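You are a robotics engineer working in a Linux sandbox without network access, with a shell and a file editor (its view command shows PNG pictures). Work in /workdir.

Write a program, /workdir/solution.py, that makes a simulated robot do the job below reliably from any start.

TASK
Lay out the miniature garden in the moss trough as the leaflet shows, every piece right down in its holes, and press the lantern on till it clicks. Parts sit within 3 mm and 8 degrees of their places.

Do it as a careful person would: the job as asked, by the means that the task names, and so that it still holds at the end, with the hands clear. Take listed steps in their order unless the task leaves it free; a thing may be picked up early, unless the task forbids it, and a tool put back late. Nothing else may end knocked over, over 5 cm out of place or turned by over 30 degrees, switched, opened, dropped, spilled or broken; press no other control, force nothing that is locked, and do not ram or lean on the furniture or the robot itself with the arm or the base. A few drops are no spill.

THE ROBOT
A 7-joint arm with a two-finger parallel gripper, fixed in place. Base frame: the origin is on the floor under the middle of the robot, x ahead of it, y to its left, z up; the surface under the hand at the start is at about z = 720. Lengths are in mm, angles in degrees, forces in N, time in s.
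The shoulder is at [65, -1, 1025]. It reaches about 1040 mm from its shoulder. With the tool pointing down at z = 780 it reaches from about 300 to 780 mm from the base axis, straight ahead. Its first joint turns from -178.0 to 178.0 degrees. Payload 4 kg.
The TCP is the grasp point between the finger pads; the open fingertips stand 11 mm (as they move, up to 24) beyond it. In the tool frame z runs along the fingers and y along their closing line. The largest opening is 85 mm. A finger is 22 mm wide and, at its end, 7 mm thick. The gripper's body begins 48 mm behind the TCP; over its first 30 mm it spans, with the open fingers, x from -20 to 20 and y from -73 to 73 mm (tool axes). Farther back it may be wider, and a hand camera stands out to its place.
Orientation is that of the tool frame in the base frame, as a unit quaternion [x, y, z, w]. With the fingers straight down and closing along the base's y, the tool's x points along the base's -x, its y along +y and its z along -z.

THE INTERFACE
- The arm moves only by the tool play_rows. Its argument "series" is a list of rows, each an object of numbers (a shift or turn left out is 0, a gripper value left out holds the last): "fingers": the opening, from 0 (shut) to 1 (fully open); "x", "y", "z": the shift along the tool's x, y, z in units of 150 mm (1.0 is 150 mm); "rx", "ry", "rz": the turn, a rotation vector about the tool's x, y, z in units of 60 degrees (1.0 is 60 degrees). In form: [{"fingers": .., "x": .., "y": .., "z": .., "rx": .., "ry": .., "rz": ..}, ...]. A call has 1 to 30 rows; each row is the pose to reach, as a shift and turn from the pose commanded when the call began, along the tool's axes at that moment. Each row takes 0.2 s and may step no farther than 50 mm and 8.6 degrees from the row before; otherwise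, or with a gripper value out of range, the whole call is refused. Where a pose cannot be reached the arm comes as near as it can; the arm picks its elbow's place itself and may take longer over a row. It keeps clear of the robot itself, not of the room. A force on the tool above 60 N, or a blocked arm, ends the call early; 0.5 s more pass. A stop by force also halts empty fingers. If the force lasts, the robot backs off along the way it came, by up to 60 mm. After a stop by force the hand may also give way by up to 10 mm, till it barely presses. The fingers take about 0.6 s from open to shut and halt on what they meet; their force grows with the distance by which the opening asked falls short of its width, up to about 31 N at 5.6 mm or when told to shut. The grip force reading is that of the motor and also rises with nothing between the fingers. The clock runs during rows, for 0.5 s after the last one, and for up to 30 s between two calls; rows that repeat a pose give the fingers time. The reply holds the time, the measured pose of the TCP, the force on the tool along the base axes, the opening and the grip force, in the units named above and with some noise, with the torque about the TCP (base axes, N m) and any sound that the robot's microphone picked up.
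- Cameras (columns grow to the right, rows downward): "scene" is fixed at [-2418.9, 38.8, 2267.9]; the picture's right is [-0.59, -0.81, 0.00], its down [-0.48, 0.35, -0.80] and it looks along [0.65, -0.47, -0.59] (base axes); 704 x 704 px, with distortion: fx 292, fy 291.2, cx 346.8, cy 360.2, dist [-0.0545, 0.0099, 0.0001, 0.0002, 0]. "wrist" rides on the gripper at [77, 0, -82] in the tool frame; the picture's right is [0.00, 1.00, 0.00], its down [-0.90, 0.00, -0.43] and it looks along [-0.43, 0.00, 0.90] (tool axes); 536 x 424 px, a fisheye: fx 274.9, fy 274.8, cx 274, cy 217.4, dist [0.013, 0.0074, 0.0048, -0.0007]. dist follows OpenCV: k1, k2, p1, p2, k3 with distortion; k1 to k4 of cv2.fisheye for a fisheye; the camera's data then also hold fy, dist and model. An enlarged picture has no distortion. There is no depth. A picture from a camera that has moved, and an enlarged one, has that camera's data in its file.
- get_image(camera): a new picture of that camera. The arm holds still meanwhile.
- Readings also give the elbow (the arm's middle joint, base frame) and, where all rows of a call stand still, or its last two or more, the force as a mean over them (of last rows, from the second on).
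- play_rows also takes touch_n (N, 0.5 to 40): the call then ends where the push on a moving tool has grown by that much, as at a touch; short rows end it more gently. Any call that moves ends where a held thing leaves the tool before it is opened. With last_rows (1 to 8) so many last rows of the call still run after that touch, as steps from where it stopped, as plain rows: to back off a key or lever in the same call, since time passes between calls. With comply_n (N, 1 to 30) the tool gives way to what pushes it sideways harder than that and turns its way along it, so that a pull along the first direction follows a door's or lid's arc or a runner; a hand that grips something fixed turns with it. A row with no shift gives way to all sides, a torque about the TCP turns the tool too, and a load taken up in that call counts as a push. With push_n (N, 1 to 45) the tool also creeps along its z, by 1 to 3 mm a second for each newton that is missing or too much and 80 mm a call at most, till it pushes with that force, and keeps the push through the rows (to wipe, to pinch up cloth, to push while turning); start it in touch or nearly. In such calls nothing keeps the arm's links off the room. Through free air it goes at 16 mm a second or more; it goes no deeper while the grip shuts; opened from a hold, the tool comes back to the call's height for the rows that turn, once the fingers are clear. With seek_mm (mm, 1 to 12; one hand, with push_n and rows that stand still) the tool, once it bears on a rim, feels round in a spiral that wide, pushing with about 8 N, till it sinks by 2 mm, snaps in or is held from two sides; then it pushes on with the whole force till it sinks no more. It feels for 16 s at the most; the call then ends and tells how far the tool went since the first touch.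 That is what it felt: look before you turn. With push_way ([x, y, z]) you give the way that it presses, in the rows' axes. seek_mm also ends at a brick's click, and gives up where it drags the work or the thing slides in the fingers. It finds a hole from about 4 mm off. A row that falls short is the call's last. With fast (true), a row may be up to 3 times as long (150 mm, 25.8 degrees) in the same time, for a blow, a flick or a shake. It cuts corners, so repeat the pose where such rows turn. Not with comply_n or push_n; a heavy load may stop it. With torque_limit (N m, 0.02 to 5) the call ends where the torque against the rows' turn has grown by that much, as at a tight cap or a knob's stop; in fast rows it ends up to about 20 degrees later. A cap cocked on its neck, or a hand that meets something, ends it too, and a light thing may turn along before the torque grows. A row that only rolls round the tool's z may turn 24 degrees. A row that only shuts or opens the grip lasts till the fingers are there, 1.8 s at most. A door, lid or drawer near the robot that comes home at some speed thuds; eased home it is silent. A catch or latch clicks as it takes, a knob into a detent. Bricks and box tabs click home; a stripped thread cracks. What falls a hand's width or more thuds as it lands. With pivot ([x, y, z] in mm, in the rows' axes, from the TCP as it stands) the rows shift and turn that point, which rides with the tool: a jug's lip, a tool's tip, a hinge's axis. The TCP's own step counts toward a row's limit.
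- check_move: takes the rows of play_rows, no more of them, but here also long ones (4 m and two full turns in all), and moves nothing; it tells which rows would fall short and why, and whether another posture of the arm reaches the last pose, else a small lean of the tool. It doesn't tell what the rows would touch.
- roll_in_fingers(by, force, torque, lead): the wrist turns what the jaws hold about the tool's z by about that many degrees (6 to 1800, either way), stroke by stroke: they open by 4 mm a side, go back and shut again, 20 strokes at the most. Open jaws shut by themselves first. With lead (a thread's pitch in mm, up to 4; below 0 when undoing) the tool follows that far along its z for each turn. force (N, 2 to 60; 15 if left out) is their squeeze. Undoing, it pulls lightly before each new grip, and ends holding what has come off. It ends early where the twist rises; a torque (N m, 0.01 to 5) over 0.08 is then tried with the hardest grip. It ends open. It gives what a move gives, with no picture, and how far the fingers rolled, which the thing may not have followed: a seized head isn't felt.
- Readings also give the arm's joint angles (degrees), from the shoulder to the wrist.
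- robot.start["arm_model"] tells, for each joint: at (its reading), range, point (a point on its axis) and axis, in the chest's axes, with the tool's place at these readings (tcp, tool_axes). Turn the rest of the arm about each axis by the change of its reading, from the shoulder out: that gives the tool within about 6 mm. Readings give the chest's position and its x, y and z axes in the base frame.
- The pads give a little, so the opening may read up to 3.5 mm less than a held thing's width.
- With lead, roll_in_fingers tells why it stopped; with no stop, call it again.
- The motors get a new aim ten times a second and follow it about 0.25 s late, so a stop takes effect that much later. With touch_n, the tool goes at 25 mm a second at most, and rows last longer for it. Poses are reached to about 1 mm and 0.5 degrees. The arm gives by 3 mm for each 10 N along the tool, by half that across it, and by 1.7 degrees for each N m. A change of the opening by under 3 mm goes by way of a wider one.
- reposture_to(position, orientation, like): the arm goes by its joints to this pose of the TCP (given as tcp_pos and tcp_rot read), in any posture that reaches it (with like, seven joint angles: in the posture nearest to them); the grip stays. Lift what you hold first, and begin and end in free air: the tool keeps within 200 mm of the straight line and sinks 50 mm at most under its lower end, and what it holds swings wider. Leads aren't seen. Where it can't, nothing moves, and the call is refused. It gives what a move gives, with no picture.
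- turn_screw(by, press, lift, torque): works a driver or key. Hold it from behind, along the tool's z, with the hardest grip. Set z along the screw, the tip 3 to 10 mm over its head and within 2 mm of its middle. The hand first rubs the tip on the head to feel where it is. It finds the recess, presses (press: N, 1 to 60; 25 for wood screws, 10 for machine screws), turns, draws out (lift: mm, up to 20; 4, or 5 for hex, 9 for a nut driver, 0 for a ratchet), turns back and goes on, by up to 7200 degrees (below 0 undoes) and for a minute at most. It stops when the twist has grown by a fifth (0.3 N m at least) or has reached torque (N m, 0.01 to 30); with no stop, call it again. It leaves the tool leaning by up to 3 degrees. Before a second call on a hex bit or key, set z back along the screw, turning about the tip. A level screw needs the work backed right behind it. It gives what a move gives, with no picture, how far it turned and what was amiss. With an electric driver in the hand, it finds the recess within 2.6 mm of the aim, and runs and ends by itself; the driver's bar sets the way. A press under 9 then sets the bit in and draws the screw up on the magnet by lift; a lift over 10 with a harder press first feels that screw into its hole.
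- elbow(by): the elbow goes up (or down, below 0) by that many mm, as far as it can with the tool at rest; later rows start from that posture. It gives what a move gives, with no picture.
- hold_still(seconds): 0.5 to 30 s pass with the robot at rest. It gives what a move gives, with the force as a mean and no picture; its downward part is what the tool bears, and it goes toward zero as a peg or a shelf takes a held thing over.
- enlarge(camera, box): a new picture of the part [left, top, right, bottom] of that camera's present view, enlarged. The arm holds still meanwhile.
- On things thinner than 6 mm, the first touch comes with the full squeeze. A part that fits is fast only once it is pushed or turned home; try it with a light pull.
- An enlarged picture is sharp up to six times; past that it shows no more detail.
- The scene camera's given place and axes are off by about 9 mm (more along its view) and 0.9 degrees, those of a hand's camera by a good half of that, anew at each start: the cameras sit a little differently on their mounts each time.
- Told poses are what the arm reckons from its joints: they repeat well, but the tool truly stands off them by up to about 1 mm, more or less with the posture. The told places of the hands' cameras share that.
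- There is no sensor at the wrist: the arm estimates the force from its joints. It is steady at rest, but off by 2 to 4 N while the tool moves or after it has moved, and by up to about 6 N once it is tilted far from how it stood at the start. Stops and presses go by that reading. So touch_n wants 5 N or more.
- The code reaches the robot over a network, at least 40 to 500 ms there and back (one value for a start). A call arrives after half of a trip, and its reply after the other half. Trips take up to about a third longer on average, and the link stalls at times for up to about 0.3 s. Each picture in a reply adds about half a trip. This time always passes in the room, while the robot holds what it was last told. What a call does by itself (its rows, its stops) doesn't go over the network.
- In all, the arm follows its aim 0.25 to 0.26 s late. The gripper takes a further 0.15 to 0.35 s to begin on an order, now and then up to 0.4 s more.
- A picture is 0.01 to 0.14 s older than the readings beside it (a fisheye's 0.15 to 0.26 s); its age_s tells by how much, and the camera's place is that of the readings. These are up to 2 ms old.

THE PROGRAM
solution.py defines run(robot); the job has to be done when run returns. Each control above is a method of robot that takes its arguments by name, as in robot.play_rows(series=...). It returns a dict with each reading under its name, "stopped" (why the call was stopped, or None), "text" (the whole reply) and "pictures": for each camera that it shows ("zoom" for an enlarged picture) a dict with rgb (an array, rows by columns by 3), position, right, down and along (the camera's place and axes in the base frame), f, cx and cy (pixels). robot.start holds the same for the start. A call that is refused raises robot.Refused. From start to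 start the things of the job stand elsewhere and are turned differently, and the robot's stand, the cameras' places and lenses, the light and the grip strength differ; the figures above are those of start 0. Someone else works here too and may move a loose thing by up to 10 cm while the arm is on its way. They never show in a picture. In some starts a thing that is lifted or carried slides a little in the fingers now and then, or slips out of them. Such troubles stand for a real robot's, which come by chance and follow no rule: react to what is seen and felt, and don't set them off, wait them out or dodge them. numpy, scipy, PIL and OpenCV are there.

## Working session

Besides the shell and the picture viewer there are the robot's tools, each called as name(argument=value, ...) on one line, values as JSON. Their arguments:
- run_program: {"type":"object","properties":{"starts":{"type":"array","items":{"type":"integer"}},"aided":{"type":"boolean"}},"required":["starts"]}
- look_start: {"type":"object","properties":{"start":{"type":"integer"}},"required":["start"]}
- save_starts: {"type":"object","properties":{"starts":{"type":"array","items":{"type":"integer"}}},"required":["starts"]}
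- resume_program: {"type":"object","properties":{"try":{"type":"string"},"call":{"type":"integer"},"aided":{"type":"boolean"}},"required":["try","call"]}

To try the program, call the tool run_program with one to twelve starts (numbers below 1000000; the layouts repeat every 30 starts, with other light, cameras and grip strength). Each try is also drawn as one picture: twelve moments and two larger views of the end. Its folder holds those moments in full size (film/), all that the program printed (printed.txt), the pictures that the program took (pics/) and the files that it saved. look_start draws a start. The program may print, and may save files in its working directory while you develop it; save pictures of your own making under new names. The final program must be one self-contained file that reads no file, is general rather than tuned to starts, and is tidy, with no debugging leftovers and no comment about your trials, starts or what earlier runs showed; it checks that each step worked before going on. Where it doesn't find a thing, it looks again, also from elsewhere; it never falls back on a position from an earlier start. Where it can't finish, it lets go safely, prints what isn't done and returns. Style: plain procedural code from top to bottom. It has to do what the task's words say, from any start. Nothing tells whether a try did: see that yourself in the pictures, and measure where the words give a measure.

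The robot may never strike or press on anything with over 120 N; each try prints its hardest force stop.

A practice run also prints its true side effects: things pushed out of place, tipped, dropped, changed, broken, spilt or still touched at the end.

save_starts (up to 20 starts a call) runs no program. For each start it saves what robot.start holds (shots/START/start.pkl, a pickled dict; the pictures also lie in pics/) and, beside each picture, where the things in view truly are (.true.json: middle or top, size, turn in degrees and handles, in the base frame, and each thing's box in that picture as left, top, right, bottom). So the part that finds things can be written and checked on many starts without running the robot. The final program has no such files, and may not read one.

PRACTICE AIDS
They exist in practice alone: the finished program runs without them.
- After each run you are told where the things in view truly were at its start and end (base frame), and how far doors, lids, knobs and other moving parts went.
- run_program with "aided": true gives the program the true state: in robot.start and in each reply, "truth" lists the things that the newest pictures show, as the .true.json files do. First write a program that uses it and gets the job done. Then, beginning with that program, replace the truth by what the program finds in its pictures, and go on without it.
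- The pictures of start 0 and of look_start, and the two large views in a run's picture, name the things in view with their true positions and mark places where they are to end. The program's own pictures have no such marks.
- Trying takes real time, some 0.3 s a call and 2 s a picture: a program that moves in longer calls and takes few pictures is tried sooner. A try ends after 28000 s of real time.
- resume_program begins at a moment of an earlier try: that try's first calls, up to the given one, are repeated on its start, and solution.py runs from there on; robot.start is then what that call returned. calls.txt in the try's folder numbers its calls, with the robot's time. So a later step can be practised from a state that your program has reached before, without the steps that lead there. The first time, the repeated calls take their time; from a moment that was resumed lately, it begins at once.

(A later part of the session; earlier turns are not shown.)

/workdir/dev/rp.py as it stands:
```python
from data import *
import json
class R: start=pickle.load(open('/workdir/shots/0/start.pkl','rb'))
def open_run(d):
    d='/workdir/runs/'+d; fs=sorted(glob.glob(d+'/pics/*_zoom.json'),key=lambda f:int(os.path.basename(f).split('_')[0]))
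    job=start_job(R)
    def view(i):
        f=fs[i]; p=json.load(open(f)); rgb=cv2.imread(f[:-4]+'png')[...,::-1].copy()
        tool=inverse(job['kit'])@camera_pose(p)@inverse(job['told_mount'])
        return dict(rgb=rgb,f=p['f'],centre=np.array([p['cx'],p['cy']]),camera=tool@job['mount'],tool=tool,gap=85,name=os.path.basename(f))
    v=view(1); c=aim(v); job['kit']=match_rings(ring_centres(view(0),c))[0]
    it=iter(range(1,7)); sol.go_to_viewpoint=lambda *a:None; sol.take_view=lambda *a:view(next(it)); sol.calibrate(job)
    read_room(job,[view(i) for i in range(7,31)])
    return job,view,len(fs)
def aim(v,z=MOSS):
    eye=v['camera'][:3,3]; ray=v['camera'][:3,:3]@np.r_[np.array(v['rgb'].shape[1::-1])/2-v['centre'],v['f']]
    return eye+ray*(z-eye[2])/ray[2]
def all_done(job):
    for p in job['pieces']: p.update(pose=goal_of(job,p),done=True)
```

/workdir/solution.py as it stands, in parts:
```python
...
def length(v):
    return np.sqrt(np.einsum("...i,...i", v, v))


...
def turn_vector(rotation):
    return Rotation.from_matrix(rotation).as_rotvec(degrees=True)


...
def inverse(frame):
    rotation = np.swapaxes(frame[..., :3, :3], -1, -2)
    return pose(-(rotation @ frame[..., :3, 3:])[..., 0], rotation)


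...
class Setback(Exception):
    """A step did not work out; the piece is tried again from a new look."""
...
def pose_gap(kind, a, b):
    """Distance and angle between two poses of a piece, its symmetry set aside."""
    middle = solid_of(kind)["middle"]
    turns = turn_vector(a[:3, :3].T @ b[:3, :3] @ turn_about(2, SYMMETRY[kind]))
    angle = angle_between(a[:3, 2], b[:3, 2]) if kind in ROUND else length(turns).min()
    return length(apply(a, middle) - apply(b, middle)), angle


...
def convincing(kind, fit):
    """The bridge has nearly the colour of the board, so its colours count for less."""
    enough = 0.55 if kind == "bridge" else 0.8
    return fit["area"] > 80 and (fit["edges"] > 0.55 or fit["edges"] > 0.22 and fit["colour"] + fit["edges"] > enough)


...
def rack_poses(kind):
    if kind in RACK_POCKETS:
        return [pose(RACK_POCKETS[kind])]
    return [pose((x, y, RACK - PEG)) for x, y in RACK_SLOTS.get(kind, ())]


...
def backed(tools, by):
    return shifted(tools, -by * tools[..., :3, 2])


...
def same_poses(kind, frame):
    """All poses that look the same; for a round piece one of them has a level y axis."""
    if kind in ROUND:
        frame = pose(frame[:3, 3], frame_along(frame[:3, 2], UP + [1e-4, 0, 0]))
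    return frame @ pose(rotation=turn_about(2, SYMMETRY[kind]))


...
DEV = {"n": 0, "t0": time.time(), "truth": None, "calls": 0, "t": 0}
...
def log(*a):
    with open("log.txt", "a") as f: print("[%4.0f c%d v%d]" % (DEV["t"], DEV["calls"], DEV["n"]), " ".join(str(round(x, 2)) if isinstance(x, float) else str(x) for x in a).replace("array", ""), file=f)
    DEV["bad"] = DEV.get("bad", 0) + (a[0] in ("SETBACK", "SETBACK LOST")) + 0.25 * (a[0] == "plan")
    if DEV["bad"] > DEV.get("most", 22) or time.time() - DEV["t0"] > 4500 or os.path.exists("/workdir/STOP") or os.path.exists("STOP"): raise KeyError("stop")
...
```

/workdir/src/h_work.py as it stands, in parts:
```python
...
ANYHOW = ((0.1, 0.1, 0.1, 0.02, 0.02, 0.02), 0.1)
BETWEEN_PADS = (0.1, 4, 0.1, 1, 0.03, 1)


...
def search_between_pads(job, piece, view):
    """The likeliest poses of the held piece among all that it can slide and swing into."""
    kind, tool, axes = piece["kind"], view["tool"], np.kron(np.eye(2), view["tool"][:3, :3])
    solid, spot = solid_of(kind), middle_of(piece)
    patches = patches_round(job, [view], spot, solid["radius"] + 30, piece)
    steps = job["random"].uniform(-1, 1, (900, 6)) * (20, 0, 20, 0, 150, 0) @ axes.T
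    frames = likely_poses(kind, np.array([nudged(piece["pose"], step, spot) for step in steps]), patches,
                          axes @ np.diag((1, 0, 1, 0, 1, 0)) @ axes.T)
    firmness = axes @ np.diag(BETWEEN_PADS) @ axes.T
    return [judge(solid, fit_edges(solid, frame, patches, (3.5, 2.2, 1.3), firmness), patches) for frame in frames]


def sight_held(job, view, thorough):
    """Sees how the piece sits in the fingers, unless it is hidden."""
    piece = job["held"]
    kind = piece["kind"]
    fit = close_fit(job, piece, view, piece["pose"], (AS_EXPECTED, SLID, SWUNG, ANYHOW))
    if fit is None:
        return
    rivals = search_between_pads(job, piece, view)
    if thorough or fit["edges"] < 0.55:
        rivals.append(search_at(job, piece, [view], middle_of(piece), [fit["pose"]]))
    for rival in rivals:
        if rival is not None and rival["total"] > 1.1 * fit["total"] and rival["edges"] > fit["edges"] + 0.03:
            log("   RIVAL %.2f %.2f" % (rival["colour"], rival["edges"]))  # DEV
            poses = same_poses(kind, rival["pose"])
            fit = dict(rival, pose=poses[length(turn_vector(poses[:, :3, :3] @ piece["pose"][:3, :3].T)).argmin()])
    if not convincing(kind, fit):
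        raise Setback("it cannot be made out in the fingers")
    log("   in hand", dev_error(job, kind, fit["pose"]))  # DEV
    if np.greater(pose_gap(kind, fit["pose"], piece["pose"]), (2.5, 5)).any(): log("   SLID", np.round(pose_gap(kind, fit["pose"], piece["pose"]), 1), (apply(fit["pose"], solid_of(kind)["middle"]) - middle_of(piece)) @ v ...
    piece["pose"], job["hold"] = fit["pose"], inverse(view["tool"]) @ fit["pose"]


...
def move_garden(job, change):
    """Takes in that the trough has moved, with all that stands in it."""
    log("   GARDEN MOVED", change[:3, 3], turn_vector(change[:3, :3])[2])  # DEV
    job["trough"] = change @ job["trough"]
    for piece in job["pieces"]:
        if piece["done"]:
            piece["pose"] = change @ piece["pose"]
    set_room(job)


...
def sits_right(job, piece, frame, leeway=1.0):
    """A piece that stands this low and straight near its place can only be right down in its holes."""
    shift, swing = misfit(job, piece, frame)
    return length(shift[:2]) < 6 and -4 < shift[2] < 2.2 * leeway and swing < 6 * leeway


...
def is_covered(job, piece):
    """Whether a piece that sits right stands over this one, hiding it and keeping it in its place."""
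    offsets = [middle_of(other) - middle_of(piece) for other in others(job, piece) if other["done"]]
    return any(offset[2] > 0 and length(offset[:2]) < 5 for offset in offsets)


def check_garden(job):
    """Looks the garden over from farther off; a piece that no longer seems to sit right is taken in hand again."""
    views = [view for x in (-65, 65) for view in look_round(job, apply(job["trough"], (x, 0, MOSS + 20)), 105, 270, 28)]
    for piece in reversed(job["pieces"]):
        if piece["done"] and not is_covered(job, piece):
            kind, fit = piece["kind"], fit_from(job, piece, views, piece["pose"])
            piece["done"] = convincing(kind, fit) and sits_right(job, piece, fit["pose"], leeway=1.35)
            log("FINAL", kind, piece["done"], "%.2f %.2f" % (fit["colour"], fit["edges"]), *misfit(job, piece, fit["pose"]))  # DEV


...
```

run_program(starts=[8047,9015,9046,9077,9108,9139], aided=true)

```text
start 8047: the program ran to its end; ended at 1834 s after 903 calls; force stops 0; side effects: none; picture: runs/024_start8047/film.png
truly, at the start (base frame, mm): model cottage middle [712.0, 437.0, 747.0], turned 99.0 degrees; stone well middle [515.0, -270.0, 746.0], turned 36.0 degrees; well canopy middle [652.0, -258.0, 748.0], turned -22.0 degrees; arched bridge middle [360.0, -179.0, 737.0], turned -39.0 degrees; model fir tree middle [612.0, 445.0, 775.0], turned -90.0 degrees; garden seat middle [367.0, 199.0, 733.0], turned 35.0 degrees; model lamp post middle [379.0, 492.0, 750.0], turned -161.0 degrees; picket fence middle [492.0, -195.0, 752.0], turned -90.0 degrees; picket fence middle [437.0, -195.0, 752.0], turned -90.0 degrees; picket fence middle [437.0, -97.0, 752.0], turned -90.0 degrees; spotted toadstool middle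 [345.0, 25.0, 742.0], turned -14.0 degrees; spotted toadstool middle [386.0, -88.0, 752.0], turned 127.0 degrees; thatched roof middle [364.0, 276.0, 743.0], turned -165.0 degrees; brick chimney middle [442.0, 340.0, 751.0], turned -90.0 degrees; post lantern middle [493.0, 459.0, 758.0], turned -113.0 degrees; moss trough middle [527.0, 125.0, 746.0], turned -90.0 degrees
truly, at the end (base frame, mm): model cottage middle [573.0, 215.0, 775.0], turned -90.0 degrees; stone well middle [578.0, 37.0, 764.0], turned -146.0 degrees; well canopy middle [577.0, 37.0, 785.0], turned -89.0 degrees; arched bridge middle [519.0, 101.0, 768.0], turned -90.0 degrees; model fir tree middle [583.0, 143.0, 793.0], turned 138.0 degrees; garden seat middle [507.0, 223.0, 769.0], turned -90.0 degrees; model lamp post middle [511.0, 165.0, 780.0], turned 122.0 degrees; picket fence middle [462.0, 221.0, 770.0], turned 90.0 degrees; picket fence middle [461.0, 159.0, 770.0], turned -90.0 degrees; picket fence middle [461.0, 31.0, 770.0], turned -90.0 degrees; spotted toadstool middle [499.0, 51.0, 772.0], turned -66.0 degrees; spotted toadstool middle [519.0, 13.0, 772.0], turned 151.0 degrees; thatched roof middle [573.0, 215.0, 813.0], turned -90.0 degrees; brick chimney middle [573.0, 202.0, 833.0], turned -89.0 degrees; post lantern middle [511.0, 165.0, 816.0], turned -178.0 degrees; moss trough middle [527.0, 125.0, 746.0], turned -90.0 degrees
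truly, parts that move: dial turns from 0 (shut) to 355 (open) degrees: 0 at the start, 0 to 0 on the way, 0 at the end; saucers drawer slides from 0 (shut) to 270 (open) mm: 0 at the start, 0 to 0 on the way, 0 at the end
roof: it slipped out of the fingers
lantern: the fingers did not close on it as planned
fence: it slipped out of the fingers
All pieces are in place.
The lantern clicked.

start 9015: the program ran to its end; ended at 1285 s after 761 calls; force stops 0; side effects: none; picture: runs/024_start9015/film.png
truly, at the start (base frame, mm): model cottage middle [662.0, 340.0, 757.0], turned -90.0 degrees; stone well middle [435.0, -11.0, 746.0], turned -97.0 degrees; well canopy middle [613.0, -285.0, 742.0], turned -29.0 degrees; arched bridge middle [536.0, -282.0, 742.0], turned 52.0 degrees; model fir tree middle [444.0, 211.0, 773.0], turned -129.0 degrees; garden seat middle [380.0, 327.0, 728.0], turned 117.0 degrees; model lamp post middle [457.0, 513.0, 760.0], turned 49.0 degrees; picket fence middle [542.0, -195.0, 752.0], turned -90.0 degrees; picket fence middle [487.0, -195.0, 752.0], turned -90.0 degrees; picket fence middle [487.0, -97.0, 752.0], turned -90.0 degrees; spotted toadstool middle [570.0, -34.0, 748.0], turned 33.0 degrees; spotted toadstool middle [403.0, -111.0, 742.0], turned 174.0 degrees; thatched roof middle [741.0, 437.0, 743.0], turned 18.0 degrees; brick chimney middle [492.0, 340.0, 751.0], turned -90.0 degrees; post lantern middle [466.0, 399.0, 758.0], turned -156.0 degrees; moss trough middle [577.0, 125.0, 746.0], turned -90.0 degrees
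truly, at the end (base frame, mm): model cottage middle [623.0, 215.0, 775.0], turned -90.0 degrees; stone well middle [627.0, 36.0, 764.0], turned -138.0 degrees; well canopy middle [627.0, 37.0, 785.0], turned -90.0 degrees; arched bridge middle [569.0, 100.0, 768.0], turned -91.0 degrees; model fir tree middle [633.0, 142.0, 793.0], turned -7.0 degrees; garden seat middle [557.0, 223.0, 769.0], turned -90.0 degrees; model lamp post middle [561.0, 165.0, 780.0], turned 41.0 degrees; picket fence middle [511.0, 220.0, 770.0], turned 90.0 degrees; picket fence middle [511.0, 159.0, 770.0], turned -90.0 degrees; picket fence middle [511.0, 30.0, 770.0], turned -90.0 degrees; spotted toadstool middle [549.0, 51.0, 772.0], turned -137.0 degrees; spotted toadstool middle [569.0, 13.0, 772.0], turned -95.0 degrees; thatched roof middle [623.0, 216.0, 813.0], turned -90.0 degrees; brick chimney middle [623.0, 203.0, 833.0], turned 90.0 degrees; post lantern middle [561.0, 165.0, 816.0], turned 178.0 degrees; moss trough middle [577.0, 125.0, 746.0], turned -90.0 degrees
truly, parts that move: saucers drawer slides from 0 (shut) to 270 (open) mm: 0 at the start, 0 to 0 on the way, 0 at the end
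lantern: it slipped out of the fingers
fence: it slipped out of the fingers
All pieces are in place.
The lantern clicked.

start 9046: the program ran to its end; ended at 1634 s after 794 calls; force stops 0; side effects: none; picture: runs/024_start9046/film.png
truly, at the start (base frame, mm): model cottage middle [263.0, 744.0, 757.0], turned -45.0 degrees; stone well middle [472.0, 181.0, 736.0], turned -78.0 degrees; well canopy middle [394.0, 273.0, 738.0], turned -125.0 degrees; arched bridge middle [618.0, 207.0, 739.0], turned -3.0 degrees; model fir tree middle [117.0, 533.0, 763.0], turned -56.0 degrees; garden seat middle [193.0, 600.0, 738.0], turned -137.0 degrees; model lamp post middle [197.0, 499.0, 760.0], turned -98.0 degrees; picket fence middle [556.0, 281.0, 752.0], turned -45.0 degrees; picket fence middle [518.0, 242.0, 752.0], turned -45.0 degrees; picket fence middle [448.0, 311.0, 752.0], turned -45.0 degrees; spotted toadstool middle [569.0, 169.0, 752.0], turned -157.0 degrees; spotted toadstool middle [279.0, 377.0, 742.0], turned 79.0 degrees; thatched roof middle [253.0, 867.0, 743.0], turned 35.0 degrees; brick chimney middle [143.0, 624.0, 751.0], turned -45.0 degrees
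truly, at the end (base frame, mm): model cottage middle [324.0, 629.0, 775.0], turned -45.0 degrees; stone well middle [452.0, 505.0, 764.0], turned -145.0 degrees; well canopy middle [453.0, 505.0, 785.0], turned 135.0 degrees; arched bridge middle [366.0, 510.0, 768.0], turned 135.0 degrees; model fir tree middle [382.0, 585.0, 793.0], turned -165.0 degrees; garden seat middle [271.0, 587.0, 769.0], turned -45.0 degrees; model lamp post middle [315.0, 549.0, 780.0], turned 132.0 degrees; picket fence middle [241.0, 553.0, 770.0], turned 135.0 degrees; picket fence middle [284.0, 510.0, 770.0], turned -45.0 degrees; picket fence middle [375.0, 419.0, 770.0], turned -45.0 degrees; spotted toadstool middle [388.0, 460.0, 772.0], turned 43.0 degrees; spotted toadstool middle [429.0, 447.0, 772.0], turned 41.0 degrees; thatched roof middle [324.0, 629.0, 813.0], turned -45.0 degrees; brick chimney middle [333.0, 620.0, 833.0], turned -45.0 degrees; post lantern middle [315.0, 549.0, 816.0], turned -88.0 degrees; moss trough middle [355.0, 532.0, 746.0], turned -45.0 degrees
well: it is not where it was
All pieces are in place.
The lantern clicked.

start 9077: the program ran to its end; ended at 1269 s after 784 calls; force stops 0; side effects: none; picture: runs/024_start9077/film.png
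truly, at the start (base frame, mm): model cottage middle [369.0, 567.0, 757.0], turned -45.0 degrees; stone well middle [407.0, 213.0, 746.0], turned 26.0 degrees; well canopy middle [729.0, 37.0, 742.0], turned 5.0 degrees; arched bridge middle [474.0, 168.0, 742.0], turned 21.0 degrees; model fir tree middle [230.0, 381.0, 773.0], turned -141.0 degrees; garden seat middle [199.0, 694.0, 733.0], turned -51.0 degrees; model lamp post middle [334.0, 694.0, 750.0], turned -39.0 degrees; picket fence middle [663.0, 104.0, 752.0], turned -45.0 degrees; picket fence middle [624.0, 65.0, 752.0], turned -45.0 degrees; picket fence middle [554.0, 134.0, 752.0], turned -45.0 degrees; spotted toadstool middle [650.0, -29.0, 752.0], turned 35.0 degrees; spotted toadstool middle [326.0, 254.0, 742.0], turned -135.0 degrees; thatched roof middle [135.0, 449.0, 740.0], turned -3.0 degrees; brick chimney middle [249.0, 447.0, 751.0], turned -45.0 degrees; post lantern middle [274.0, 514.0, 758.0], turned -72.0 degrees; moss trough middle [461.0, 355.0, 746.0], turned -45.0 degrees
truly, at the end (base frame, mm): model cottage middle [430.0, 452.0, 775.0], turned -45.0 degrees; stone well middle [558.0, 327.0, 764.0], turned 169.0 degrees; well canopy middle [558.0, 328.0, 785.0], turned 135.0 degrees; arched bridge middle [473.0, 333.0, 768.0], turned 135.0 degrees; model fir tree middle [488.0, 408.0, 793.0], turned -168.0 degrees; garden seat middle [378.0, 410.0, 769.0], turned -45.0 degrees; model lamp post middle [421.0, 373.0, 780.0], turned 32.0 degrees; picket fence middle [347.0, 376.0, 770.0], turned -45.0 degrees; picket fence middle [390.0, 333.0, 770.0], turned -45.0 degrees; picket fence middle [481.0, 242.0, 770.0], turned -45.0 degrees; spotted toadstool middle [494.0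, 283.0, 772.0], turned 97.0 degrees; spotted toadstool middle [535.0, 270.0, 772.0], turned 180.0 degrees; thatched roof middle [430.0, 452.0, 813.0], turned -45.0 degrees; brick chimney middle [440.0, 443.0, 833.0], turned -134.0 degrees; post lantern middle [421.0, 373.0, 816.0], turned -143.0 degrees; moss trough middle [461.0, 355.0, 746.0], turned -45.0 degrees
toadstool: it is not where it was
All pieces are in place.
The lantern clicked.

start 9108: the program ran to its end; ended at 1274 s after 710 calls; force stops 0; side effects: none; picture: runs/024_start9108/film.png
truly, at the start (base frame, mm): model cottage middle [496.0, 96.0, 754.0], turned -21.0 degrees; stone well middle [747.0, -140.0, 746.0], turned -90.0 degrees; well canopy middle [819.0, -273.0, 737.0], turned 167.0 degrees; arched bridge middle [505.0, -337.0, 741.0], turned -63.0 degrees; model fir tree middle [681.0, 497.0, 763.0], turned -147.0 degrees; garden seat middle [477.0, 324.0, 728.0], turned 89.0 degrees; model lamp post middle [493.0, 252.0, 730.0], turned 95.0 degrees; picket fence middle [622.0, -245.0, 752.0], turned -90.0 degrees; picket fence middle [567.0, -245.0, 752.0], turned -90.0 degrees; picket fence middle [567.0, -147.0, 752.0], turned -90.0 degrees; spotted toadstool middle [592.0, -332.0, 752.0], turned -118.0 degrees; spotted toadstool middle [515.0, -109.0, 752.0], turned 49.0 degrees; thatched roof middle [850.0, 375.0, 739.0], turned 22.0 degrees; brick chimney middle [572.0, 290.0, 751.0], turned -90.0 degrees; post lantern middle [621.0, 267.0, 758.0], turned 173.0 degrees; moss trough middle [657.0, 75.0, 746.0], turned -90.0 degrees
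truly, at the end (base frame, mm): model cottage middle [704.0, 165.0, 775.0], turned -90.0 degrees; stone well middle [707.0, -13.0, 764.0], turned 154.0 degrees; well canopy middle [707.0, -13.0, 785.0], turned 90.0 degrees; arched bridge middle [649.0, 51.0, 768.0], turned 90.0 degrees; model fir tree middle [713.0, 92.0, 793.0], turned -136.0 degrees; garden seat middle [637.0, 173.0, 769.0], turned -90.0 degrees; model lamp post middle [641.0, 114.0, 780.0], turned -163.0 degrees; picket fence middle [591.0, 171.0, 770.0], turned 90.0 degrees; picket fence middle [591.0, 109.0, 770.0], turned 90.0 degrees; picket fence middle [591.0, -19.0, 770.0], turned 90.0 degrees; spotted toadstool middle [629.0, 1.0, 772.0], turned -137.0 degrees; spotted toadstool middle [649.0, -37.0, 772.0], turned 75.0 degrees; thatched roof middle [703.0, 165.0, 813.0], turned -90.0 degrees; brick chimney middle [703.0, 152.0, 833.0], turned -90.0 degrees; post lantern middle [641.0, 114.0, 816.0], turned 80.0 degrees; moss trough middle [657.0, 75.0, 746.0], turned -90.0 degrees
All pieces are in place.
The lantern clicked.

start 9139: the program ran to its end; ended at 1284 s after 753 calls; force stops 0; side effects: none; picture: runs/024_start9139/film.png
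truly, at the start (base frame, mm): model cottage middle [253.0, 819.0, 747.0], turned 167.0 degrees; stone well middle [265.0, 361.0, 746.0], turned 144.0 degrees; well canopy middle [647.0, 174.0, 743.0], turned 93.0 degrees; arched bridge middle [713.0, 247.0, 741.0], turned 158.0 degrees; model fir tree middle [32.0, 689.0, 773.0], turned -140.0 degrees; garden seat middle [12.0, 605.0, 738.0], turned 170.0 degrees; model lamp post middle [85.0, 742.0, 760.0], turned -41.0 degrees; picket fence middle [556.0, 210.0, 752.0], turned -45.0 degrees; picket fence middle [448.0, 241.0, 752.0], turned -45.0 degrees; spotted toadstool middle [701.0, 343.0, 742.0], turned 50.0 degrees; spotted toadstool middle [353.0, 275.0, 752.0], turned -97.0 degrees; thatched roof middle [142.0, 443.0, 743.0], turned -146.0 degrees; brick chimney middle [143.0, 553.0, 751.0], turned -45.0 degrees; post lantern middle [78.0, 588.0, 758.0], turned 45.0 degrees; moss trough middle [355.0, 461.0, 746.0], turned -45.0 degrees; miniature garden board middle [355.0, 461.0, 732.0], turned -45.0 degrees
truly, at the end (base frame, mm): model cottage middle [323.0, 558.0, 775.0], turned -45.0 degrees; stone well middle [453.0, 434.0, 764.0], turned 76.0 degrees; well canopy middle [452.0, 434.0, 785.0], turned 135.0 degrees; arched bridge middle [366.0, 438.0, 768.0], turned 135.0 degrees; model fir tree middle [382.0, 514.0, 793.0], turned 111.0 degrees; garden seat middle [272.0, 516.0, 769.0], turned -45.0 degrees; model lamp post middle [315.0, 478.0, 780.0], turned 37.0 degrees; picket fence middle [240.0, 482.0, 770.0], turned -45.0 degrees; picket fence middle [284.0, 438.0, 770.0], turned -44.0 degrees; picket fence middle [375.0, 348.0, 770.0], turned -45.0 degrees; spotted toadstool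 middle [387.0, 389.0, 772.0], turned -147.0 degrees; spotted toadstool middle [428.0, 376.0, 772.0], turned -112.0 degrees; thatched roof middle [323.0, 558.0, 813.0], turned -45.0 degrees; brick chimney middle [332.0, 549.0, 833.0], turned -45.0 degrees; post lantern middle [315.0, 478.0, 816.0], turned -99.0 degrees; moss trough middle [355.0, 461.0, 746.0], turned -45.0 degrees
All pieces are in place.
The lantern clicked.
```

```bash
cd /workdir; W=110 N=16 dev/S 024; grep -H RIVAL runs/024*/log.txt | cut -c1-100; for s in 8047 9015; do echo "-- $s"; grep -B2 -A3 SETBACK runs/024_start$s/log.txt | grep -v -E "elbow|  now" | sed 's/  */ /g' | cut -c1-150; done
```

```text
== 024_start8047 23 plans; [1834 c903 v223] END real 2145 cpu 74 rss 521
[ 294 c152 v44] SETBACK roof it slipped out of the fingers
[ 963 c483 v124] SETBACK lantern the fingers did not close on it as planned
[1505 c742 v185] STOPPED the held thing left the tool
[1505 c742 v185] SETBACK fence it slipped out of the fingers
== 024_start9015 18 plans; [1285 c761 v191] END real 1682 cpu 57 rss 518
[ 718 c432 v112] STOPPED stopped in row 11: the held thing left the tool
[ 718 c432 v112] SETBACK lantern it slipped out of the fingers
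[1180 c695 v173] STOPPED stopped in row 7: the held thing left the tool
[1180 c695 v173] SETBACK fence it slipped out of the fingers
== 024_start9046 19 plans; [1634 c794 v198] END real 1964 cpu 65 rss 525
[ 461 c245 v67] SETBACK well it is not where it was
[1578 c771 v192] untangle True True [7.0 39.9 -3.3 122.5 104.0 -48.6 -34.5] [[ 54. 56. 0. 35. -15. 97. 21.]]
== 024_start9077 19 plans; [1269 c784 v197] END real 1591 cpu 73 rss 523
[ 805 c495 v125] HEARD thud
[ 805 c496 v126] SETBACK toadstool it is not where it was
== 024_start9108 17 plans; [1274 c710 v182] END real 1669 cpu 68 rss 510
== 024_start9139 18 plans; [1284 c750 v188] END real 1582 cpu 69 rss 532
[1001 c593 v150] untangle True True [109.0 76.8 -1.1 50.0 -122.7 -87.8 48.5] [[ 63. 65. -0. 42. -7. 95. -18.]]
[1011 c599 v152] HIDDEN
[1018 c604 v152] untangle True True [55.2 73.3 -42.4 26.5 -151.0 -107.3 150.6] [[ 45. 31. 0. 100. -40. 50. -0.
runs/024_start8047/log.txt:[ 702 c353 v93]    RIVAL 0.22 0.65
runs/024_start9046/log.txt:[1246 c614 v156]    RIVAL 0.78 0.78
-- 8047
[ 283 c148 v44] close 0.68 0.69 -> 0.96 0.68 [ 0.1 -0.4 0. ] [ 0.1 0.2 -0.1]
[ 291 c151 v44] grip 52.1 52.0 26.2 [2.2, 0.9, 0.5]
[ 294 c152 v44] SETBACK roof it slipped out of the fingers
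[ 307 c161 v47] spot roof [-178. -159. 746.] (11451, 8657, 0.92, 0.66)
[ 323 c170 v50] inspect roof True 0.91 0.66 at [-179. -169. 740.] tilt 3 err [ 0.4 -0. -0.4] true tilt 3
[ 323 c170 v50] plan roof tilt 3 total 1.2 pick 0.2 own 0.8 leave 0.2 stop 0.0 w 52 lean 4 -> 8 final short 0
--
[ 954 c479 v124] close 0.82 0.82 -> 0.70 0.82 [-0.2 -0.1 -0.1] [-0. 0.1 -0. ]
[ 962 c482 v124] grip 0.0 19.0 21.6 [0.1, 0.9, 2.1]
[ 963 c483 v124] SETBACK lantern the fingers did not close on it as planned
[ 981 c493 v127] inspect lantern False None None
--
[1500 c739 v185] grip 4.0 4.0 23.4 [0.4, 1.8, 1.1]
[1505 c742 v185] STOPPED stopped in row 8: the held thing left the tool; the commanded pose is now the measured one
[1505 c742 v185] SETBACK fence it slipped out of the fingers
[1518 c751 v188] spot fence [ 314. -129. 746.] (3075, 1377, 0.87, 0.67)
[1530 c758 v190] untangle False True [20.5, 31.6, 6.4, 126.4, 48.0, 47.5, -80.4] [[ -83. 37. 0. 125. -60. 50. -155.]]
[1539 c762 v191] inspect fence True 0.87 0.75 at [ 325. -128. 744.] tilt 129 err [0.2 0.2 0. ] true tilt 130
-- 9015
[ 713 c429 v112] grip 18.9 19.0 27.3 [-0.7, 0.2, 0.5]
[ 718 c432 v112] STOPPED stopped in row 11: the held thing left the tool; the commanded pose is now the measured one
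[ 718 c432 v112] SETBACK lantern it slipped out of the fingers
[ 731 c442 v115] spot lantern [-244. -99. 764.] (1729, 1018, 0.57, 0.78)
--
[1180 c695 v173] STOPPED stopped in row 7: the held thing left the tool; the commanded pose is now the measured one
[1180 c695 v173] SETBACK fence it slipped out of the fingers
[1208 c714 v179] inspect fence True 0.62 0.61 at [221. -90. 752.] tilt 0 err [ 0.2 -0.1 0.5] true tilt 0
```

```bash
cd /workdir; for s in 8047 9046; do echo "-- $s"; grep -B3 -A9 RIVAL runs/024_start$s/log.txt | grep -v -E "elbow|  now|target" | sed 's/  */ /g' | cut -c1-150; done; echo -- 9077; grep -B3 -A9 "thud" runs/024_start9077/log.txt | grep -v -E "elbow|  now|target" | sed 's/  */ /g' | cut -c1-150; echo; grep -A5 "inspect lantern False" runs/024_start8047/log.txt | sed 's/  */ /g' | cut -c1-150;  grep -B1 "plan lantern" runs/024_start8047/log.txt | head -2 | sed 's/  */ /g' | cut -c1-150
```

```text
-- 8047
[ 688 c346 v92] close 0.77 0.77 -> 0.23 0.77 [-0.5 0. -0.2] [ 0. -0. -0.1]
[ 696 c349 v92] grip 56.0 56.0 27.0 [0.4, -0.1, 2.1]
[ 702 c353 v93] close 0.62 0.62 0.65 0.65 -> 0.20 0.62 [0.4 0. 0.5] [-0. -0.9 0.1]
[ 702 c353 v93] RIVAL 0.22 0.65
[ 702 c353 v93] in hand at [270. 5. 778.] tilt 54 err [-0.9 0.3 -0.6] true tilt 55
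[ 706 c355 v93] lower [-0.4 -0.1 -0. ] [1.3, 0.0, -0.6] False False
[ 730 c367 v96] inspect bridge True 0.37 0.68 at [269. 5. 757.] tilt 51 err [-0.7 0.3 -0.2] true tilt 50
[ 730 c367 v96] plan bridge tilt 51 total 8.5 pick 2.4 own 3.0 leave 1.0 stop 2.0 w 56 lean 51 -> 0 final short 4
[ 741 c371 v97] close 0.69 0.69 -> 0.24 0.69 [-0.3 0.2 -0.1] [-0.1 -0. 0.1]
-- 9046
[1244 c612 v155] in hand at [-320. 15. 785.] tilt 0 err [-0.5 -0.3 -0.2] true tilt 0
[1246 c614 v156] close 0.65 0.63 0.71 0.71 -> 0.71 0.71 [-0.1 0.2 2. ] [-0.1 3.8 0.1]
[1246 c614 v156] RIVAL 0.78 0.78
[1246 c614 v156] in hand at [-320. 17. 759.] tilt 3 err [-0.1 1.1 -8.7] true tilt 1
[1246 c614 v156] SLID [8.6 3.5] [-4.7 -0.2 7.2] 0.78 0.78
[1252 c616 v156] lower [ 0.1 -0.2 3.4] [-0.2, 2.2, -1.2] True True
[1254 c617 v156] lower [ 0.4 1. -2.9] [1.1, 3.5, -0.3] False True
[1277 c629 v159] inspect seat True 0.74 0.72 at [-319. 15. 751.] tilt 0 err [0. 0.4 0.2] true tilt 0
[1277 c629 v159] plan seat tilt 0 total 6.1 pick 0.9 own 2.0 leave 1.3 stop 2.0 w 16 lean 15 -> 15 final short 4
-- 9077
[ 795 c492 v125] plan toadstool tilt 0 total 0.2 pick 0.1 own 0.0 leave 0.1 stop 0.0 w 24 lean 7 -> 7 final short 0
[ 805 c495 v125] HEARD thud
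[ 805 c496 v126] close 0.07 0.09 -> -0.97 0.07 [-0. -0. -0.] [-0. 0. 0.]
[ 805 c496 v126] SETBACK toadstool it is not where it was
[ 816 c505 v129] inspect toadstool False None None
[ 828 c515 v132] spot toadstool [ -76. -219. 737.] (2457, 1721, 0.73, 0.68)
[ 845 c525 v135] inspect toadstool True 0.65 0.75 at [ -69. -208. 730.] tilt 73 err [ 0.6 -0.8 0.9] true tilt 73
[ 845 c525 v135] plan toadstool tilt 73 total 6.5 pick 4.5 own 1.6 leave 0.4 stop 0.0 w 24 lean 50 -> 22 final short 0
[ 845 c526 v135] untangle False True [55.7, 18.8, 45.3, 140.0, -64.1, 43.4, -80.1] [[109. 50. 0. 136. 73. 48. -8.]]

[ 981 c493 v127] inspect lantern False None None
[ 985 c496 v128] elbow 70.15 [-9.0, 48.7, -63.4, 83.0, 22.7, 56.6, -6.8]
[ 989 c497 v128] now [13.3, 34.4, -16.5, 84.0, -19.8, 56.2, 25.6]
[ 996 c503 v130] spot lantern [-340. -93. 764.] (1708, 973, 0.57, 0.75)
[1012 c512 v133] inspect lantern True 0.64 0.81 at [-340. -92. 758.] tilt 0 err [-0. -0.2 0.1] true tilt 0
[1012 c512 v133] plan lantern tilt 0 total 0.1 pick 0.0 own 0.0 leave 0.1 stop 0.0 w 19 lean 0 -> 0 final short 0
[ 948 c476 v123] inspect lantern True 0.67 0.82 at [-334. -34. 758.] tilt 0 err [ 0.4 -0.5 0.3] true tilt 0
[ 948 c476 v123] plan lantern tilt 0 total 0.1 pick 0.0 own 0.0 leave 0.1 stop 0.0 w 19 lean 0 -> 0 final short 0
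```

```bash
cd /workdir; python3 - <<'E'
p='src/h_work.py'; s=open(p).read()
def sub(s,x,y):
    assert s.count(x)==1,x
    return s.replace(x,y)
s=sub(s,'rival["edges"] > fit["edges"] + 0.03','rival["edges"] > 1.2 * fit["edges"]')
s=sub(s,'if piece["done"] and not is_covered(job, piece):','if piece["done"]:')
s=sub(s,'''            piece["done"] = convincing(kind, fit) and sits_right(job, piece, fit["pose"], leeway=1.35)''','''            leeway = 3 if is_covered(job, piece) else 1.35
            piece["done"] = convincing(kind, fit) and sits_right(job, piece, fit["pose"], leeway)''')
s=sub(s,'hiding it and keeping it in its place.','hiding most of it and keeping it down.')
s=sub(s,'BETWEEN_PADS = (0.1, 4, 0.1, 1, 0.03, 1)\n','')
s=sub(s,'np.diag(BETWEEN_PADS)','np.diag((0.1, 4, 0.1, 1, 0.03, 1))')
open(p,'w').write(s)
E
python3 dev/build.py; cd dev; cat > w9.py <<'E'
from rp import *
sol.dev_error=lambda *a:''
job,view,n=open_run('021_start8047'); all_done(job)
p=job['pieces'][-1]; v=view(186); hold=inverse(backed(v['tool'],-55))@rack_poses('fence')[2]; job['held']=p
for i in (187,188,189):
    v=view(i); v['gap']=3; e=p['pose']=v['tool']@hold; sol.sight_held(job,v,False); print(i,np.round(pose_gap('fence',e,p['pose'])))
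job,view,n=open_run('021_start8110'); all_done(job)
it=iter(range(176,182)); sol.take_view=lambda *a:view(next(it)); sol.check_garden(job); print([p['done'] for p in job['pieces']].count(True),'of 15')
E
python3 w9.py; cd ..; python3 dev/build.py final; python3 -m py_compile solution.py; awk 'length>120' solution.py; grep -nE "DEV|[^.]log\(|dev_|truth|open\(" solution.py; python3 - <<'E'
import ast,re,builtins
s=open('/workdir/solution.py').read(); t=ast.parse(s)
names=[n.name for n in t.body if isinstance(n,(ast.FunctionDef,ast.ClassDef))]+[x.id for n in t.body if isinstance(n,ast.Assign) for g in n.targets for x in ast.walk(g) if isinstance(x,ast.Name)]
print('unused',[n for n in names if len(re.findall(r'\b'+n+r'\b',s))<2])
bound={x.id for x in ast.walk(t) if isinstance(x,ast.Name) and not isinstance(x.ctx,ast.Load)}|{x.arg for x in ast.walk(t) if isinstance(x,ast.arg)}|{x.name for x in ast.walk(t) if isinstance(x,(ast.FunctionDef,ast.ClassDef,ast.ExceptHandler))}|{x.asname or x.name for x in ast.walk(t) if isinstance(x,ast.alias)}|set(dir(builtins))
print('undefined',{x.id for x in ast.walk(t) if isinstance(x,ast.Name)}-bound)
E
cp solution.py dev/final_v3.py; rm -rf src_v6; cp -r src src_v6; md5sum solution.py
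```

```text
187 [22. 64.]
188 [24. 75.]
189 [37. 30.]
15 of 15
unused ['run']
undefined set()
3b40fa4cbcf52d894bfad8a8beb64dc7  solution.py
```

```bash
cd /workdir; python3 - <<'E'
p='src/h_work.py'; s=open(p).read()
a=s.index('    for rival in rivals:'); b=s.index('    if not convincing(kind, fit):\n        raise Setback("it cannot be made')
s=s[:a]+'''    rivals = [rival for rival in rivals if rival is not None and rival["edges"] > 1.2 * fit["edges"]]
    best = max(rivals + [fit], key=lambda rival: rival["total"])
    if best is not fit: log("   RIVAL %.2f %.2f" % (best["colour"], best["edges"]))  # DEV
    poses = same_poses(kind, best["pose"])
    if best is not fit:
        fit = dict(best, pose=poses[length(turn_vector(poses[:, :3, :3] @ piece["pose"][:3, :3].T)).argmin()])
'''.replace('''    poses = same_poses(kind, best["pose"])
    if best is not fit:
''','''    if best is not fit:
        poses = same_poses(kind, best["pose"])
''')+s[b:]
open(p,'w').write(s)
E
python3 dev/build.py; (cd dev; python3 w9.py); python3 - <<'E'
import pickle
o=pickle.load(open('/workdir/dev/w7_0.pkl','rb'))+pickle.load(open('/workdir/dev/w7_1.pkl','rb')); print('false overrides',sum(r[6]>r[3] and r[8]>1.2*r[5] for r in o))
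E
python3 dev/build.py final; python3 -m py_compile solution.py; awk 'length>120' solution.py; grep -nE "DEV|[^.]log\(|dev_|truth|open\(" solution.py; sed -n '/^def search_between_pads/,/^def sight_target/p' solution.py; cp solution.py dev/final_v3.py; rm -rf src_v6; cp -r src src_v6; md5sum solution.py
```

```text
187 [22. 64.]
188 [15. 60.]
189 [21. 83.]
15 of 15
false overrides 0
def search_between_pads(job, piece, view):
    """The likeliest poses of the held piece among all that it can slide and swing into."""
    kind, tool, axes = piece["kind"], view["tool"], np.kron(np.eye(2), view["tool"][:3, :3])
    solid, spot = solid_of(kind), middle_of(piece)
    patches = patches_round(job, [view], spot, solid["radius"] + 30, piece)
    steps = job["random"].uniform(-1, 1, (900, 6)) * (20, 0, 20, 0, 150, 0) @ axes.T
    frames = likely_poses(kind, np.array([nudged(piece["pose"], step, spot) for step in steps]), patches,
                          axes @ np.diag((1, 0, 1, 0, 1, 0)) @ axes.T)
    firmness = axes @ np.diag((0.1, 4, 0.1, 1, 0.03, 1)) @ axes.T
    return [judge(solid, fit_edges(solid, frame, patches, (3.5, 2.2, 1.3), firmness), patches) for frame in frames]


def sight_held(job, view, thorough):
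    """Sees how the piece sits in the fingers, unless it is hidden."""
    piece = job["held"]
    kind = piece["kind"]
    fit = close_fit(job, piece, view, piece["pose"], (AS_EXPECTED, SLID, SWUNG, ANYHOW))
    if fit is None:
        return
    rivals = search_between_pads(job, piece, view)
    if thorough or fit["edges"] < 0.55:
        rivals.append(search_at(job, piece, [view], middle_of(piece), [fit["pose"]]))
    rivals = [rival for rival in rivals if rival is not None and rival["edges"] > 1.2 * fit["edges"]]
    best = max(rivals + [fit], key=lambda rival: rival["total"])
    if best is not fit:
        poses = same_poses(kind, best["pose"])
        fit = dict(best, pose=poses[length(turn_vector(poses[:, :3, :3] @ piece["pose"][:3, :3].T)).argmin()])
    if not convincing(kind, fit):
        raise Setback("it cannot be made out in the fingers")
    piece["pose"], job["hold"] = fit["pose"], inverse(view["tool"]) @ fit["pose"]


def sight_target(job, piece, move, view):
a4c4cf3a10364c3459abf5b0b09d422f  solution.py
```

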